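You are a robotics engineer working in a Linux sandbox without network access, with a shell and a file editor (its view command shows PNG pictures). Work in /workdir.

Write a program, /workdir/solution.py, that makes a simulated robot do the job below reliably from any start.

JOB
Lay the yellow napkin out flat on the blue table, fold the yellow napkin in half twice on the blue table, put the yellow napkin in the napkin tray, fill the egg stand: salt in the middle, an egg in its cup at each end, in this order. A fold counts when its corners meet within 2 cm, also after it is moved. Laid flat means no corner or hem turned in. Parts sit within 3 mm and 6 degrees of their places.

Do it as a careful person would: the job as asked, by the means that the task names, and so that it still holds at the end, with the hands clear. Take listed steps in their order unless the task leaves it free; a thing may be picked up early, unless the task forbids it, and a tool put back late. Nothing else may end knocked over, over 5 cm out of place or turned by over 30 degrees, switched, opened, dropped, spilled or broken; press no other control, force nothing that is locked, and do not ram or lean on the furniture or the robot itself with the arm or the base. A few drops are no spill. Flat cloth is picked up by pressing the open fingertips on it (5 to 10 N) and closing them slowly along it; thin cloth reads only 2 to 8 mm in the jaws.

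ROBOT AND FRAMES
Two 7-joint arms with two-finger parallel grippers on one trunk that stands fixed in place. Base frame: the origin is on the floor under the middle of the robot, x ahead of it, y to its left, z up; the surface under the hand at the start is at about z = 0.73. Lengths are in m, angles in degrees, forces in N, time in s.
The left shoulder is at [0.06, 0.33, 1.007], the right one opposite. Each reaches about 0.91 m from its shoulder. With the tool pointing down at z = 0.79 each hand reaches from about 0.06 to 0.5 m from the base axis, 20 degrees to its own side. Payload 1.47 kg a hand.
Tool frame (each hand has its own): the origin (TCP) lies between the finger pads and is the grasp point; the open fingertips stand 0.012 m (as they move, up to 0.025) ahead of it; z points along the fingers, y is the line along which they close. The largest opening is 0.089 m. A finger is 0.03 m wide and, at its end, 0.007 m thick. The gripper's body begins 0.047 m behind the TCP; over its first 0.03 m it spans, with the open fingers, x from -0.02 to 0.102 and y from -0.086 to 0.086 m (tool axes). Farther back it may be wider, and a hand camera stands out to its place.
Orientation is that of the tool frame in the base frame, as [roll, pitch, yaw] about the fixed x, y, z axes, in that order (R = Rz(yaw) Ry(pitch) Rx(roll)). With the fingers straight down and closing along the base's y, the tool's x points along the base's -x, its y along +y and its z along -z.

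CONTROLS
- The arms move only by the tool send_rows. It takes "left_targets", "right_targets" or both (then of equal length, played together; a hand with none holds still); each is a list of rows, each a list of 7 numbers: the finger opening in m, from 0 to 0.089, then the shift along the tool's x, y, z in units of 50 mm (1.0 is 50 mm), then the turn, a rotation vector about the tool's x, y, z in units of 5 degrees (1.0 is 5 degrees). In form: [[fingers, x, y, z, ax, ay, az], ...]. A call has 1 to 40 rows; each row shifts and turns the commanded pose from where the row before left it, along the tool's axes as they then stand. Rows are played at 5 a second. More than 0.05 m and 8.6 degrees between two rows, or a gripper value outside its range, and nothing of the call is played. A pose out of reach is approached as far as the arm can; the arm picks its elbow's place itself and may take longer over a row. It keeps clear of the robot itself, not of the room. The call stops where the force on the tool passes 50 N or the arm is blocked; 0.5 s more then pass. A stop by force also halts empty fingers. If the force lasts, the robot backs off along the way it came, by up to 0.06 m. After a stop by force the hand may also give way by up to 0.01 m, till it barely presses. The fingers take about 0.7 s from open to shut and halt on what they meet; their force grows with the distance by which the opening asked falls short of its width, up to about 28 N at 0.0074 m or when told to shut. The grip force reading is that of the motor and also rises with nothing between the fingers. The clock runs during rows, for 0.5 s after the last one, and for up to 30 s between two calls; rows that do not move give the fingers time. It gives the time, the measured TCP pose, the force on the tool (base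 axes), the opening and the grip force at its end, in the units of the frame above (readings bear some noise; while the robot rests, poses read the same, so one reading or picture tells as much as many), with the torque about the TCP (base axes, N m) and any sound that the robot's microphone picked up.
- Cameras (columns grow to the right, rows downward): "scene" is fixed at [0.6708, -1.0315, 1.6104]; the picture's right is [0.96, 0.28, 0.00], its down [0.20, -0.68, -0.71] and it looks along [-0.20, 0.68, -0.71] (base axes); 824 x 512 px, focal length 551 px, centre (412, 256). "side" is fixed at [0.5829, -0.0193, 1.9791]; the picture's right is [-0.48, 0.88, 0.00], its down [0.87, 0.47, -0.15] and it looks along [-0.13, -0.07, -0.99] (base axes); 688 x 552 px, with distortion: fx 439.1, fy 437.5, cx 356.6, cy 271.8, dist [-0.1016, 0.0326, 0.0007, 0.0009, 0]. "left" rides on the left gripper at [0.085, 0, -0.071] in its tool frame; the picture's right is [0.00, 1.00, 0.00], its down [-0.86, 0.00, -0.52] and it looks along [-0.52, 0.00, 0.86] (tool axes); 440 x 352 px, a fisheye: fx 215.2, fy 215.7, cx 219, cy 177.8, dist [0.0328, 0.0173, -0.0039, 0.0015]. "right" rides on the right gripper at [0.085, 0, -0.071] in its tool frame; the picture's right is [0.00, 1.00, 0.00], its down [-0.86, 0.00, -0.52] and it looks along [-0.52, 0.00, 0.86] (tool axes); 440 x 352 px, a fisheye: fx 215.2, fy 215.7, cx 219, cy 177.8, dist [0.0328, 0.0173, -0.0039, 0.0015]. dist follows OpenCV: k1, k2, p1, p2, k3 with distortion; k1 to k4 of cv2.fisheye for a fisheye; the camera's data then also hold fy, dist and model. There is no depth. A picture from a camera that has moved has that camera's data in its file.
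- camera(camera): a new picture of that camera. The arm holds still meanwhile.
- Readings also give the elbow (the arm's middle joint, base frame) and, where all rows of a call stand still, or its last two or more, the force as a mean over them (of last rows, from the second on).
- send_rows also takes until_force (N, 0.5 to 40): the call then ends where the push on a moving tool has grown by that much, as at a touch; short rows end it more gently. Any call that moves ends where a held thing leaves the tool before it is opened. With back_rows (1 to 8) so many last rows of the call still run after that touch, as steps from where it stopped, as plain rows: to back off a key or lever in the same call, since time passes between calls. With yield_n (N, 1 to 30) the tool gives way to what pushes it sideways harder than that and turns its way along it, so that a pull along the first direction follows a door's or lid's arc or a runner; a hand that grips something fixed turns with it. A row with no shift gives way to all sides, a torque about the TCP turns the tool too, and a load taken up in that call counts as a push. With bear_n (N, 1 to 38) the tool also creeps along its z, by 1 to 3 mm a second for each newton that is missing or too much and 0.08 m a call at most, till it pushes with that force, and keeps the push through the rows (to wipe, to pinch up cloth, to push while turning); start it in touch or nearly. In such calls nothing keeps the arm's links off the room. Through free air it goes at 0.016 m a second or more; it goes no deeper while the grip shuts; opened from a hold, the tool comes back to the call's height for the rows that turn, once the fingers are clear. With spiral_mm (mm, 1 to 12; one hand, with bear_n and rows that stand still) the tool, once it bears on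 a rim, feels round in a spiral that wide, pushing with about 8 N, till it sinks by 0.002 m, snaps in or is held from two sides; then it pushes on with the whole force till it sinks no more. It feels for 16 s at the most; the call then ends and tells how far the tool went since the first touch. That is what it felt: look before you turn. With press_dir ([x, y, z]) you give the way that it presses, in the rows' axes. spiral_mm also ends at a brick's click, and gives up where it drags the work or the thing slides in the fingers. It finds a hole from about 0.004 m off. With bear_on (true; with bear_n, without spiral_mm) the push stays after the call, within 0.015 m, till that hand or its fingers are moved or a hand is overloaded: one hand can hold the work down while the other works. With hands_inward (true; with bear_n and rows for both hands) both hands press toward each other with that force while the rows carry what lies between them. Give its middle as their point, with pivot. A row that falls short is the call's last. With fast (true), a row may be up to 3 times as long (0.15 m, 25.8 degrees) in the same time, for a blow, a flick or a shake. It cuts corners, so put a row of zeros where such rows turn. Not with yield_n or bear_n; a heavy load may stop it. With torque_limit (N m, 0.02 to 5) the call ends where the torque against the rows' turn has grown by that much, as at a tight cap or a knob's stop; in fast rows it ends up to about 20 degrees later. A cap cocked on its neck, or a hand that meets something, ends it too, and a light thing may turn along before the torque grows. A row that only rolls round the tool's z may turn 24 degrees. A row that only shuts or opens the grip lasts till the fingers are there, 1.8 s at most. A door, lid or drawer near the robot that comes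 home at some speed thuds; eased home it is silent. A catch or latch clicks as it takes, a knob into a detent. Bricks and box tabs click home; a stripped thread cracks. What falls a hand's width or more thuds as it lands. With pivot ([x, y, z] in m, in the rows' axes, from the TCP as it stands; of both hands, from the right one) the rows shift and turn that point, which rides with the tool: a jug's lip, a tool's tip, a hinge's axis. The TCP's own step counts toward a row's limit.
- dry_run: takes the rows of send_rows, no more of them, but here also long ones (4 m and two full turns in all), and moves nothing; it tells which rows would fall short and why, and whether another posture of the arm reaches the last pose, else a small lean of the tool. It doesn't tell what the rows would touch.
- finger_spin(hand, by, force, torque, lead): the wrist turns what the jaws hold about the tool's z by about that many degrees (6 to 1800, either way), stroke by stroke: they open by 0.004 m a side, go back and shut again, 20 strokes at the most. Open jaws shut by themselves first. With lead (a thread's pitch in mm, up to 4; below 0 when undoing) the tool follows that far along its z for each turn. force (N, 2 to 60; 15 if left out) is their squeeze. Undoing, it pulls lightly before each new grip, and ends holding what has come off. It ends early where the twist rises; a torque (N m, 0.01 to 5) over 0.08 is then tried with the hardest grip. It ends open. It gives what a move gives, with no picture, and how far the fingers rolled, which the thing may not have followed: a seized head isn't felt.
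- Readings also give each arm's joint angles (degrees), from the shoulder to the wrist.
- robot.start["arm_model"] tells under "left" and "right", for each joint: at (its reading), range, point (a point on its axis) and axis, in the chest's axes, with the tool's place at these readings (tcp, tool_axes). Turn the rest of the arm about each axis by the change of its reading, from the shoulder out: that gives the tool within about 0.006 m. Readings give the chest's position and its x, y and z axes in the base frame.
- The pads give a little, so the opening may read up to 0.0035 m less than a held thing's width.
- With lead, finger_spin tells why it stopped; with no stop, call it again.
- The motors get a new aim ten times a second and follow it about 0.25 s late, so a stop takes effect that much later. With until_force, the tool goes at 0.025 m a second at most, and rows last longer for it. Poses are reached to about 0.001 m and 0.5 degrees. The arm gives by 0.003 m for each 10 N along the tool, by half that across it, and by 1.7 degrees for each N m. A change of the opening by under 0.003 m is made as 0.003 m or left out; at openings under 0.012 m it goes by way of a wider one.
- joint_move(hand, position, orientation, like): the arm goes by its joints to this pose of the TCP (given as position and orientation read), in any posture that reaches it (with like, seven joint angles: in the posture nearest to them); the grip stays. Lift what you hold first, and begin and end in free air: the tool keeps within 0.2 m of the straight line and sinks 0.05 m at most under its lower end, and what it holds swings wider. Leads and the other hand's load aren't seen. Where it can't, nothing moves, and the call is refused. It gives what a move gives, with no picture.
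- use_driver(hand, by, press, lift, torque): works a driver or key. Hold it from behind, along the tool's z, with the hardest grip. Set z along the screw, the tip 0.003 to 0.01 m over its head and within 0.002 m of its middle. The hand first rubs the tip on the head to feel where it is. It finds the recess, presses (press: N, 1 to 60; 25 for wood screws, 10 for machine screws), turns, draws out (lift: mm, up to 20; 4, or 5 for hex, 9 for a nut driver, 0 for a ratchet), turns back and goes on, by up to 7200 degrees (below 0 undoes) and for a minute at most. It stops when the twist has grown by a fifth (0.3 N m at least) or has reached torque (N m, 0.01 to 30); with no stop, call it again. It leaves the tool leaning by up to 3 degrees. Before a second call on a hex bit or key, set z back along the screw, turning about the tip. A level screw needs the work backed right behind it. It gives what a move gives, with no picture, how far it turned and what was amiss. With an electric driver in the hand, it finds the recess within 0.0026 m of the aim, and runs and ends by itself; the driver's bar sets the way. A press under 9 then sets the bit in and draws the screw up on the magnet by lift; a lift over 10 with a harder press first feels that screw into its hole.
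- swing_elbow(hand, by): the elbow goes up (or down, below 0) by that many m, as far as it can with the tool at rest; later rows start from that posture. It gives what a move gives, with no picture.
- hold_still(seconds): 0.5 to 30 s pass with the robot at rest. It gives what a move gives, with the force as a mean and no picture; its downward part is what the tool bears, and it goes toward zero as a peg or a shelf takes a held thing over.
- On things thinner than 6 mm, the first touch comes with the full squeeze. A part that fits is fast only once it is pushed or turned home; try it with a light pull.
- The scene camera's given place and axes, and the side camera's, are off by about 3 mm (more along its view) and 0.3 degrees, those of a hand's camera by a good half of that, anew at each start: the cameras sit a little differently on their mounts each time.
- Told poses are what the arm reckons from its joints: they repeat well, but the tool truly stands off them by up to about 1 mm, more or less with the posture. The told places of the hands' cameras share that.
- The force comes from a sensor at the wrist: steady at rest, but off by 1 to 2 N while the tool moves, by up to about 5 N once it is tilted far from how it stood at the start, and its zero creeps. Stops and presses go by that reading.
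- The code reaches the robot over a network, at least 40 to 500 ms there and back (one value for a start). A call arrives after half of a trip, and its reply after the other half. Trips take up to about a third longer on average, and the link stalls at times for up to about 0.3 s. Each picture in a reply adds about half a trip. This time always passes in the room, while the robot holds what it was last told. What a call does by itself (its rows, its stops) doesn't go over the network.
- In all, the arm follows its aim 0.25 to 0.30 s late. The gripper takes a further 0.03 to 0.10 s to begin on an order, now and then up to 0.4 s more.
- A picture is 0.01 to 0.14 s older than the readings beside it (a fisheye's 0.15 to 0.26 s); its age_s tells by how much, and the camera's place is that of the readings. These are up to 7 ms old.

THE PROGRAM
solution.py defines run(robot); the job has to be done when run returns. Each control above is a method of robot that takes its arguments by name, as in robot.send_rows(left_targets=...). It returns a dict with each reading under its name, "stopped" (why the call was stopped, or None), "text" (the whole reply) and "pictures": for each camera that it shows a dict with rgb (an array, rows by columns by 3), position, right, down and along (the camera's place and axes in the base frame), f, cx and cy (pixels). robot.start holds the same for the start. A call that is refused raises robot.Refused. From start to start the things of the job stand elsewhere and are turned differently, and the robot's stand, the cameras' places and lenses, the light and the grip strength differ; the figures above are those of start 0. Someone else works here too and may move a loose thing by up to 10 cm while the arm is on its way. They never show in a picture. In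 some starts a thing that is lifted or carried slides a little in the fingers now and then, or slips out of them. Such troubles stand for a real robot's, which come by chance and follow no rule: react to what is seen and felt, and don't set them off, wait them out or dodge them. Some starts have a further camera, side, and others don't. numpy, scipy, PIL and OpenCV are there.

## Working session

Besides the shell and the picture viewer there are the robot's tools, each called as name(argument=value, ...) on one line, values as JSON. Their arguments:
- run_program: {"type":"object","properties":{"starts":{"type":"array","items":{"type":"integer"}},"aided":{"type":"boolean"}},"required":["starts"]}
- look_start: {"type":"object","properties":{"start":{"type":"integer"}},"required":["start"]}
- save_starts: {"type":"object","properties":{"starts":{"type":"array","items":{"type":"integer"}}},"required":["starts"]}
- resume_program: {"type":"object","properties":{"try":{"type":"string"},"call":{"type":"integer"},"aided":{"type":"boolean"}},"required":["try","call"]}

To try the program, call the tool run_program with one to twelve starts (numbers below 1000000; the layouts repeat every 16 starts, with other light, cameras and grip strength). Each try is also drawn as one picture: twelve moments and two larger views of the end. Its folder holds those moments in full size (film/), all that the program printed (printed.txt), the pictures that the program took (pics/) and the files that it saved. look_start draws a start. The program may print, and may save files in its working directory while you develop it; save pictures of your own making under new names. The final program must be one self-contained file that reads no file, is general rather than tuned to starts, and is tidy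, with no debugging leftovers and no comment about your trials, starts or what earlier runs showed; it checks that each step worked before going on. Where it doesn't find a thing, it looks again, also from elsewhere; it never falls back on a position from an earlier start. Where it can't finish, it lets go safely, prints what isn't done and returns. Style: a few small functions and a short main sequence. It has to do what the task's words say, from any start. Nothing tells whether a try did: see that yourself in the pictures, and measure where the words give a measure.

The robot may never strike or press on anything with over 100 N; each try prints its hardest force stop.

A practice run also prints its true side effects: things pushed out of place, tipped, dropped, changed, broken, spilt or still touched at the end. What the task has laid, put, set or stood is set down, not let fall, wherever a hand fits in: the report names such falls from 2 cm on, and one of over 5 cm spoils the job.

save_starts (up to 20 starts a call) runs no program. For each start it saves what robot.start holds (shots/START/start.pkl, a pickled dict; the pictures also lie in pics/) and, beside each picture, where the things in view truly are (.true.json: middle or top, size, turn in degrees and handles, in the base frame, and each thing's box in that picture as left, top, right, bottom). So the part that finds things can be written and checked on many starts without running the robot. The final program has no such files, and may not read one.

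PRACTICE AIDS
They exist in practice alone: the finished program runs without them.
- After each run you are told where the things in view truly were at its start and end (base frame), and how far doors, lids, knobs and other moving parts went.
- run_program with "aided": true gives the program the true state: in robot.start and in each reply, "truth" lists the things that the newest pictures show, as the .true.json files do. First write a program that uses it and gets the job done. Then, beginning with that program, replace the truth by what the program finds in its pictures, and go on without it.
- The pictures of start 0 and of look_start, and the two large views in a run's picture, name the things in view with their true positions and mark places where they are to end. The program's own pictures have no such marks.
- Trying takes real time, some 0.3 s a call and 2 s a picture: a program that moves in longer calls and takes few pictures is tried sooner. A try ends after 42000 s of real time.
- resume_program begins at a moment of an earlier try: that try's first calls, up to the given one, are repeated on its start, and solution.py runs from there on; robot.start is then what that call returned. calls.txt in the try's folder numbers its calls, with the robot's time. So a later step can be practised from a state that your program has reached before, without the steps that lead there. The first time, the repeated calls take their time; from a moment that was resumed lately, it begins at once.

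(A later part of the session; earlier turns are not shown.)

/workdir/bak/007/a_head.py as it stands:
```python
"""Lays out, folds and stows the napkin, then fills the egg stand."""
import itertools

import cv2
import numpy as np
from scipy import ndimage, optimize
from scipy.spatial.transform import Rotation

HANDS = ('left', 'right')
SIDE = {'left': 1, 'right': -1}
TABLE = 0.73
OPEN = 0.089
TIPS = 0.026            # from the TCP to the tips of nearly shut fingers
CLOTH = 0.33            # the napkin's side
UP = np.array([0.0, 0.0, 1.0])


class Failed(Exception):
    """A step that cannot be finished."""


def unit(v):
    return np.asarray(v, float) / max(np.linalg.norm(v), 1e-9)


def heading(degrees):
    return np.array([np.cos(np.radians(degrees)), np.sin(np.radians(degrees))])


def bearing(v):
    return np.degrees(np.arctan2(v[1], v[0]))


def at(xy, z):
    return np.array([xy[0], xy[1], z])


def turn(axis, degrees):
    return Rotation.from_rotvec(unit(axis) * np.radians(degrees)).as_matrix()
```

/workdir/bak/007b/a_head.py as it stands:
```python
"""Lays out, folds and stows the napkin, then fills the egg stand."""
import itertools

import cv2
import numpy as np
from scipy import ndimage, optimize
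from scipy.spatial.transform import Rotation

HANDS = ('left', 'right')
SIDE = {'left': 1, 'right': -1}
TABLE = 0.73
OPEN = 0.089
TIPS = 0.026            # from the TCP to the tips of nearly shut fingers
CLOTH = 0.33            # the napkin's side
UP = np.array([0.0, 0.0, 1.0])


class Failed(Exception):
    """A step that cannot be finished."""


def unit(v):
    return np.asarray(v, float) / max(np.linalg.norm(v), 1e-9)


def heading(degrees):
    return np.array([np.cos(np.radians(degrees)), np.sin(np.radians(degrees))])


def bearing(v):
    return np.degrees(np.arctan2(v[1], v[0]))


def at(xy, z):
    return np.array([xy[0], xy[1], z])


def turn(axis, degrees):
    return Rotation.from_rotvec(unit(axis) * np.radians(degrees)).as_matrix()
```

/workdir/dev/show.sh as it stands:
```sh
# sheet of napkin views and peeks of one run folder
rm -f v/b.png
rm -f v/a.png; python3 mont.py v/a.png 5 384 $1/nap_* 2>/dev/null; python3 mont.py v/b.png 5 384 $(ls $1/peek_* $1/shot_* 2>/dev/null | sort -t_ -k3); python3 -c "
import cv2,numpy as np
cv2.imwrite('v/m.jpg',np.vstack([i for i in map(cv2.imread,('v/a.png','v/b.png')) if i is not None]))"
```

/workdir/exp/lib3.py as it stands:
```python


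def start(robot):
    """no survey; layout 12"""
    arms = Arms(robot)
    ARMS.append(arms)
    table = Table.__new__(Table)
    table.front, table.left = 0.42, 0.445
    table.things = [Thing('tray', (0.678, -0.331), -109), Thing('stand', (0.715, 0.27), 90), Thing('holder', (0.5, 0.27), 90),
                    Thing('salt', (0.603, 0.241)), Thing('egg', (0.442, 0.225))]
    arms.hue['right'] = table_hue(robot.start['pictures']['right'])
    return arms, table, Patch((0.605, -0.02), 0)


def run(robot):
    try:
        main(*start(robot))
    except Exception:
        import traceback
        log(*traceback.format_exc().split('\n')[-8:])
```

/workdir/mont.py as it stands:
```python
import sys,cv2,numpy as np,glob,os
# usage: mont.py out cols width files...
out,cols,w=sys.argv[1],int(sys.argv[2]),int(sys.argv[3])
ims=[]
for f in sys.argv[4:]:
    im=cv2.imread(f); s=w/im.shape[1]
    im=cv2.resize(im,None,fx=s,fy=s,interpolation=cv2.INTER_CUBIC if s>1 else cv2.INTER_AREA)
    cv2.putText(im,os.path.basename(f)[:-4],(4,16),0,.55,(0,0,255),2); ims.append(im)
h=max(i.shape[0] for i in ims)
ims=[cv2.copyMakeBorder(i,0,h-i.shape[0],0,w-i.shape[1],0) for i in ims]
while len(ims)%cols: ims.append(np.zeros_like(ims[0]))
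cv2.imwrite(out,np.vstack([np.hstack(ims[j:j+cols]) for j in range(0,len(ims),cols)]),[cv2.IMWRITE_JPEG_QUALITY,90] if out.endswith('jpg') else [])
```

```bash
cd /workdir; grep -v -e CANNOT -e joints -e UNW runs/029_start12/log.txt | cut -c1-240; sh dev/show.sh runs/029_start12 2>/dev/null
```

```text
 106.9 view 1 1.000 [0.332, 0.323, 0.326, 0.338] [8.0, 2.0, 4.0, 4.0] own=[[0.75, 0.144, 0.742], [0.752, -0.188, 0.738], [0.428, -0.199, 0.736], [0.422, 0.13, 0.731]] top=0.753 open=0.94
 115.7 TRUTH slid apart 471 own=[[0.757, 0.159, 0.742], [0.765, -0.173, 0.738], [0.442, -0.191, 0.736], [0.431, 0.135, 0.731]] top=0.744 open=0.95
 118.2 view 2 0.999 [0.33, 0.325, 0.33, 0.333] [7.0, 1.0, 1.0, 2.0] own=[[0.757, 0.159, 0.742], [0.765, -0.173, 0.738], [0.442, -0.191, 0.736], [0.431, 0.135, 0.731]] top=0.744 open=0.95
 118.2 FOLD True [0.7318, -0.0052]
 128.3 pinch {'bite': 0.032, 'slow': True} [('l', [0.456, 0.127], 273, [0.0, 0.0]), ('r', [0.47, -0.173], -267, [0.0, 0.0])] [0.0017, 0.0021] [0.0017, 0.0021]
 132.4 TRUTH laid apart 333 own=[[0.756, 0.159, 0.742], [0.767, -0.174, 0.737], [0.735, -0.168, 0.745], [0.728, 0.155, 0.743]] top=0.759 open=0.48
 136.6 TRUTH released apart 332 own=[[0.76, 0.159, 0.741], [0.768, -0.173, 0.737], [0.756, -0.169, 0.743], [0.739, 0.158, 0.734]] top=0.761 open=0.49
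 138.9 view 6 0.507 [0.336, 0.157, 0.334, 0.173] [0.0, 12.0, 1.0, 2.0] own=[[0.76, 0.159, 0.741], [0.768, -0.173, 0.737], [0.756, -0.169, 0.743], [0.739, 0.158, 0.734]] top=0.761 open=0.49
 150.1 TRUTH slid apart 332 own=[[0.651, 0.18, 0.741], [0.656, -0.15, 0.737], [0.646, -0.146, 0.743], [0.628, 0.181, 0.734]] top=0.744 open=0.5
 153.0 view 7 0.510 [0.338, 0.154, 0.331, 0.176] [7.0, 1.0, 1.0, 4.0] own=[[0.651, 0.18, 0.741], [0.656, -0.15, 0.737], [0.646, -0.146, 0.743], [0.628, 0.181, 0.734]] top=0.744 open=0.5
 166.5 TRUTH ironed apart 336 own=[[0.66, 0.18, 0.74], [0.662, -0.152, 0.733], [0.667, -0.143, 0.741], [0.636, 0.183, 0.733]] top=0.745 open=0.5
 168.6 view 12 0.518 [0.336, 0.158, 0.338, 0.175] [4.0, 1.0, 2.0, 1.0] own=[[0.66, 0.18, 0.74], [0.662, -0.152, 0.733], [0.667, -0.143, 0.741], [0.636, 0.183, 0.733]] top=0.745 open=0.5
 168.6 FOLD True [0.6439, -0.1179]
 181.9 pinch {'bite': 0.032, 'slow': True} [('l', [0.642, 0.15], 182, [0.0, 0.0])] [0.0048] [0.0023]
 185.6 TRUTH laid apart 42 own=[[0.657, -0.117, 0.755], [0.665, -0.149, 0.731], [0.67, -0.142, 0.736], [0.64, -0.118, 0.745]] top=0.766 open=0.25
 189.3 TRUTH released apart 31 own=[[0.652, -0.135, 0.74], [0.664, -0.149, 0.731], [0.67, -0.142, 0.735], [0.641, -0.133, 0.74]] top=0.766 open=0.25
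 191.8 view 16 0.256 [0.162, 0.163, 0.171, 0.171] [1.0, 5.0, 2.0, 3.0] own=[[0.652, -0.135, 0.74], [0.664, -0.149, 0.731], [0.67, -0.142, 0.735], [0.641, -0.133, 0.74]] top=0.766 open=0.25
 205.0 TRUTH ironed apart 37 own=[[0.652, -0.18, 0.739], [0.664, -0.171, 0.731], [0.669, -0.165, 0.735], [0.634, -0.176, 0.742]] top=0.766 open=0.25
 207.3 view 19 0.255 [0.163, 0.164, 0.17, 0.17] [1.0, 7.0, 1.0, 5.0] own=[[0.652, -0.18, 0.739], [0.664, -0.171, 0.731], [0.669, -0.165, 0.735], [0.634, -0.176, 0.742]] top=0.766 open=0.25
 226.5 pinch {'bite': 0.032, 'slow': True} [('r', [0.588, -0.066], -276, [0.0, 0.0])] [0.0076] [0.0063]
 226.5 TRUTH gathered apart 49 own=[[0.627, -0.174, 0.736], [0.664, -0.168, 0.736], [0.646, -0.158, 0.732], [0.615, -0.169, 0.742]] top=0.779 open=0.22
 228.7 TRUTH up apart 126 own=[[0.607, -0.172, 0.798], [0.673, -0.094, 0.733], [0.589, -0.162, 0.769], [0.602, -0.166, 0.808]] top=0.861 open=0.15
 232.6 TRUTH carried apart 253 own=[[0.668, -0.437, 0.763], [0.657, -0.186, 0.731], [0.636, -0.393, 0.737], [0.664, -0.428, 0.771]] top=0.83 open=0.18
 241.2 SHORT {'right': [-0.002, 0.0, -0.018]} []
 243.8 TRUTH stowed apart 251 own=[[0.703, -0.434, 0.741], [0.658, -0.187, 0.73], [0.693, -0.421, 0.737], [0.682, -0.422, 0.748]] top=0.774 open=0.26
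 246.7 view 23 0.282 [0.179, 0.266, 0.15, 0.199] [4.0, 45.0, 12.0, 21.0] own=[[0.703, -0.434, 0.741], [0.658, -0.187, 0.73], [0.693, -0.421, 0.737], [0.682, -0.422, 0.748]] top=0.774 open=0.26
```

View /workdir/v/m.jpg

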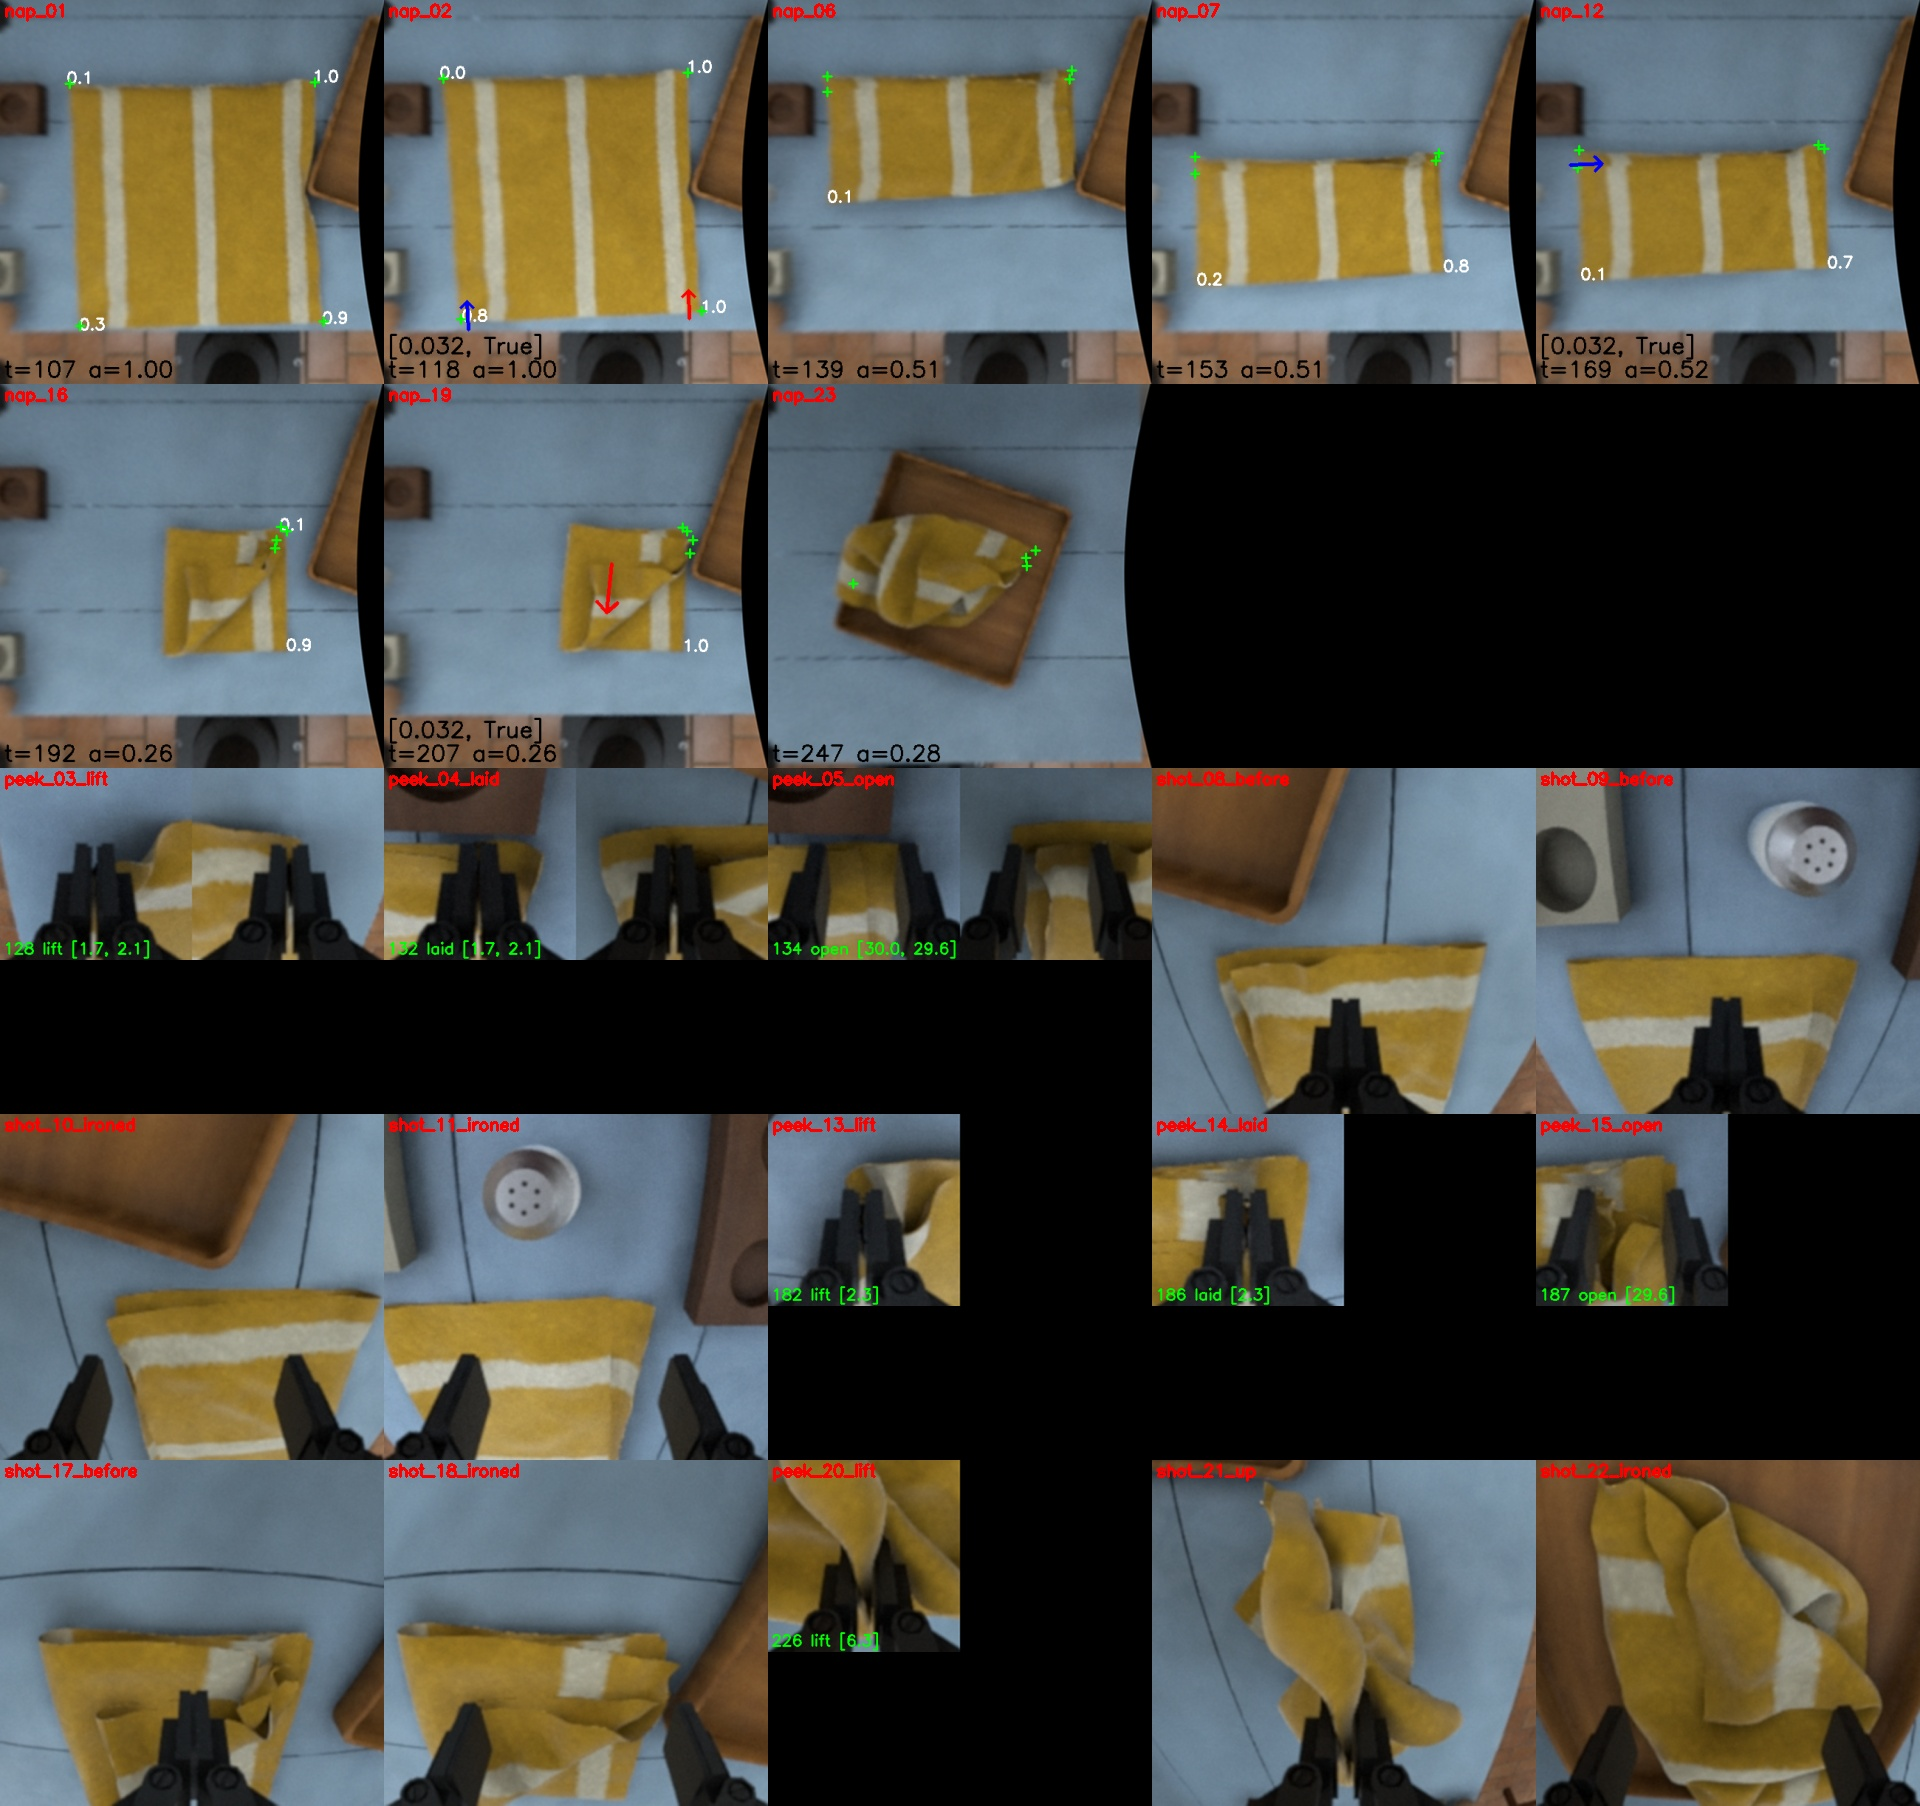

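```bash
cd /workdir && ls && wc -l src/*.py exp/lib3.py exp/lib4.py exp/e28.py
```

```text
bak
build.sh
dev
exp
mont.py
pics
plot_layouts.py
runs
shots
solution.py
src
start0
v
x.sh
   47 src/a_head.py
  124 src/b_arms.py
   98 src/c_vision.py
  216 src/d_things.py
  366 src/e_place.py
  137 src/f_napkin.py
  228 src/g_cloth.py
   87 src/h_fold.py
  107 src/y_debug.py
   34 src/z_main.py
   20 exp/lib3.py
   91 exp/lib4.py
   24 exp/e28.py
 1579 total
```

```bash
cd /workdir && cat src/a_head.py src/b_arms.py
```

```text
"""Lays out, folds and stows the napkin, then fills the egg stand."""
import collections
import contextlib
import itertools

import cv2
import numpy as np
from scipy import ndimage, optimize, spatial
from scipy.spatial.transform import Rotation

HANDS = ('left', 'right')
SIDE = {'left': 1, 'right': -1}
TABLE = 0.73
OPEN = 0.089
TIPS = 0.026            # from the TCP to the tips of nearly shut fingers
CLOTH = 0.33            # the napkin's side
UP = np.array([0.0, 0.0, 1.0])


class Failed(Exception):
    """A step that cannot be finished."""


def unit(v):
    return np.asarray(v, float) / max(np.linalg.norm(v), 1e-9)


def heading(degrees):
    return np.array([np.cos(np.radians(degrees)), np.sin(np.radians(degrees))])


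def bearing(v):
    return np.degrees(np.arctan2(v[1], v[0]))


def at(xy, z):
    return np.array([xy[0], xy[1], z])


def best(choices):
    """The (merit, choice) pair with the most merit."""
    return max(choices, key=lambda pair: pair[0])


def turn(axis, degrees):
    return Rotation.from_rotvec(unit(axis) * np.radians(degrees)).as_matrix()


# ---------------------------------------------------------------- arms

def down(yaw):
    """Fingers down; at yaw 0 they close along y and the camera is on the robot's side."""
    return turn(UP, yaw) @ np.diag([-1.0, 1.0, -1.0])


def from_shoulder(hand, p):
    return np.asarray(p) - [0.06, 0.33 * SIDE[hand], 1.007]


def in_reach(hand, p, axes):
    pointing = axes[..., 2]
    v = from_shoulder(hand, p) - 0.247 * pointing
    return np.hypot((v * pointing).sum(-1), np.linalg.norm(np.cross(v, pointing), axis=-1) - 0.076) < 0.622


def reaching(hand, p, yaw, lean=np.eye(3)):
    """Fingers down, or with this lean, and leaning outward no more than the reach demands."""
    v = from_shoulder(hand, p)
    choices = Rotation.from_rotvec(np.outer(np.radians(range(0, 80, 2)), unit([v[1], -v[0], 0]))).as_matrix() @ lean @ down(yaw)
    return choices[np.argmax(np.r_[in_reach(hand, p, choices)[:-1], True])]


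def pack(hand, p, axes, opening):
    """A pose as numbers to interpolate: position, lean (a rotation vector), the wrist's yaw, opening."""
    axis = np.cross(-UP, axes[:, 2])
    lean = unit(axis) * np.arctan2(np.linalg.norm(axis), -axes[2, 2])
    yaw = bearing(-(Rotation.from_rotvec(-lean).as_matrix() @ axes)[:, 0])
    return np.r_[p, lean, np.radians(SIDE[hand] * ((SIDE[hand] * yaw + 20) % 360 - 20)), opening]


def unpack(v):
    return v[:3], Rotation.from_rotvec(v[3:6]).as_matrix() @ down(np.degrees(v[6])), v[7]


def hand_points(p, axes, opening):
    """Points on the fingers, body and camera of a hand in this pose."""
    fingers = [(x, side * (opening / 2 + out), z) for x in (-0.015, 0, 0.015) for side in (-1, 1)
               for out, z in ((0.007, TIPS), (0.015, 0), (0.03, -0.025), (0.042, -0.047))]
    body = [(x, y, -0.085) for x in (-0.035, 0, 0.035) for y in np.linspace(-0.06, 0.06, 5)]
    camera = [(x, y, z) for x, z in ((0.07, -0.06), (0.102, -0.047), (0.11, -0.085)) for y in (-0.025, 0, 0.025)]
    return p + np.array(fingers + body + camera) @ axes.T


class Arms:
    """Moves the hands along straight lines in the base frame and keeps the last readings."""

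    def __init__(self, robot):
        self.robot = robot
        self.state = dict(robot.start)
        self.grip = {h: min(OPEN, self.state[h + '_width']) for h in HANDS}
        self.lens_offset = {h: np.zeros(3) for h in HANDS}
        self.hue = {}

    def position(self, hand):
        return np.array(self.state[hand + '_position'], float)

    def axes(self, hand):
        return Rotation.from_euler('xyz', self.state[hand + '_orientation'], degrees=True).as_matrix()

    def width(self, hand):
        return self.state[hand + '_width']

    def picture(self, hand):
        self.state.update(self.robot.camera(camera=hand))
        pic = self.state['pictures'][hand]
        return dict(pic, position=pic['position'] + self.axes(hand) @ self.lens_offset[hand],
                    hue=self.hue.setdefault(hand, table_hue(pic)))

    def rows(self, legs, step, swing):
        now = {h: (self.position(h), self.axes(h), self.grip[h]) for h in HANDS if any(h in leg for leg in legs)}
        rows = {h: [] for h in now}
        for leg in legs:
            goal = {h: tuple(old if new is None else new for old, new in
                             itertools.zip_longest(now[h], leg.get(h, ()))) for h in now}
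            ends = {h: (pack(h, *now[h]), pack(h, *goal[h])) for h in now}
            count = max([leg.get('rows', 1)] + [int(np.ceil(max(
                np.linalg.norm((b - a)[:3]) / leg.get('step', step),
                np.degrees(np.hypot(np.linalg.norm((b - a)[3:6]) * 1.3, (b - a)[6] * 1.05)) / swing))) for a, b in ends.values()])
            for h, (a, b) in ends.items():
                for p, axes, opening in map(unpack, np.linspace(a, b, count + 1)[1:]):
                    last_p, last_axes, _ = now[h]
                    twist = Rotation.from_matrix(last_axes.T @ axes).as_rotvec(degrees=True)
                    rows[h].append(np.r_[np.clip(opening, 0, OPEN), last_axes.T @ (p - last_p) / 0.05, twist / 5].tolist())
                    now[h] = (p, axes, opening)
        return rows, {h: pose[0] for h, pose in now.items()}

    def move(self, *legs, step=0.048, **options):
        """Each leg maps hands to (position, axes, opening); None keeps a value. Returns what cut the move short."""
        rows, goals = self.rows(legs, step, 22 if options.get('fast') else 8)
        for i in range(0, len(next(iter(rows.values()))), 40):
            part = {h: r[i:i + 40] for h, r in rows.items()}
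            self.state.update(self.robot.send_rows(**{h + '_targets': r for h, r in part.items()}, **options))
            if self.state['stopped']:
                log('STOP', self.state['stopped'])
                return self.state['stopped']
            self.grip.update({h: r[-1][0] for h, r in part.items()})
        if any(np.linalg.norm(self.position(h) - goal) > 0.015 for h, goal in goals.items()):
            log('SHORT', {h: np.round(self.position(h) - goal, 3).tolist() for h, goal in goals.items()}, repr([l for l in self.state['text'].split('\n') if 'short' in l]))
            return 'out of reach'

    def travel(self, *legs):
        """A quick move through free air that comes to rest after each leg."""
        return self.move(*(part for leg in legs for part in (leg, {})), {}, step=0.09, fast=True)

    def can(self, *legs):
        rows, _ = self.rows(legs, 0.09, 22)
        text = self.robot.dry_run(**{h + '_targets': r[:40] for h, r in rows.items()})['text']
        if 'fall short' in text:
            log('CANNOT', text)
        return 'fall short' not in text

    def unwind(self):
        """Brings the elbows back over the table where the shoulders have wound round."""
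        for hand in HANDS:
            joints = self.state[hand + '_joint angles']
            if abs(joints[0]) > 90:
                like = [-SIDE[hand] * bearing(from_shoulder(hand, self.position(hand))), 10, 0, joints[3], 0, *joints[5:]]
                with contextlib.suppress(self.robot.Refused):
                    self.state.update(self.robot.joint_move(hand=hand, position=self.state[hand + '_position'],
                                                            orientation=self.state[hand + '_orientation'], like=like))
                log('UNWOUND', hand, np.round(joints), np.round(self.state[hand + '_joint angles']))
```

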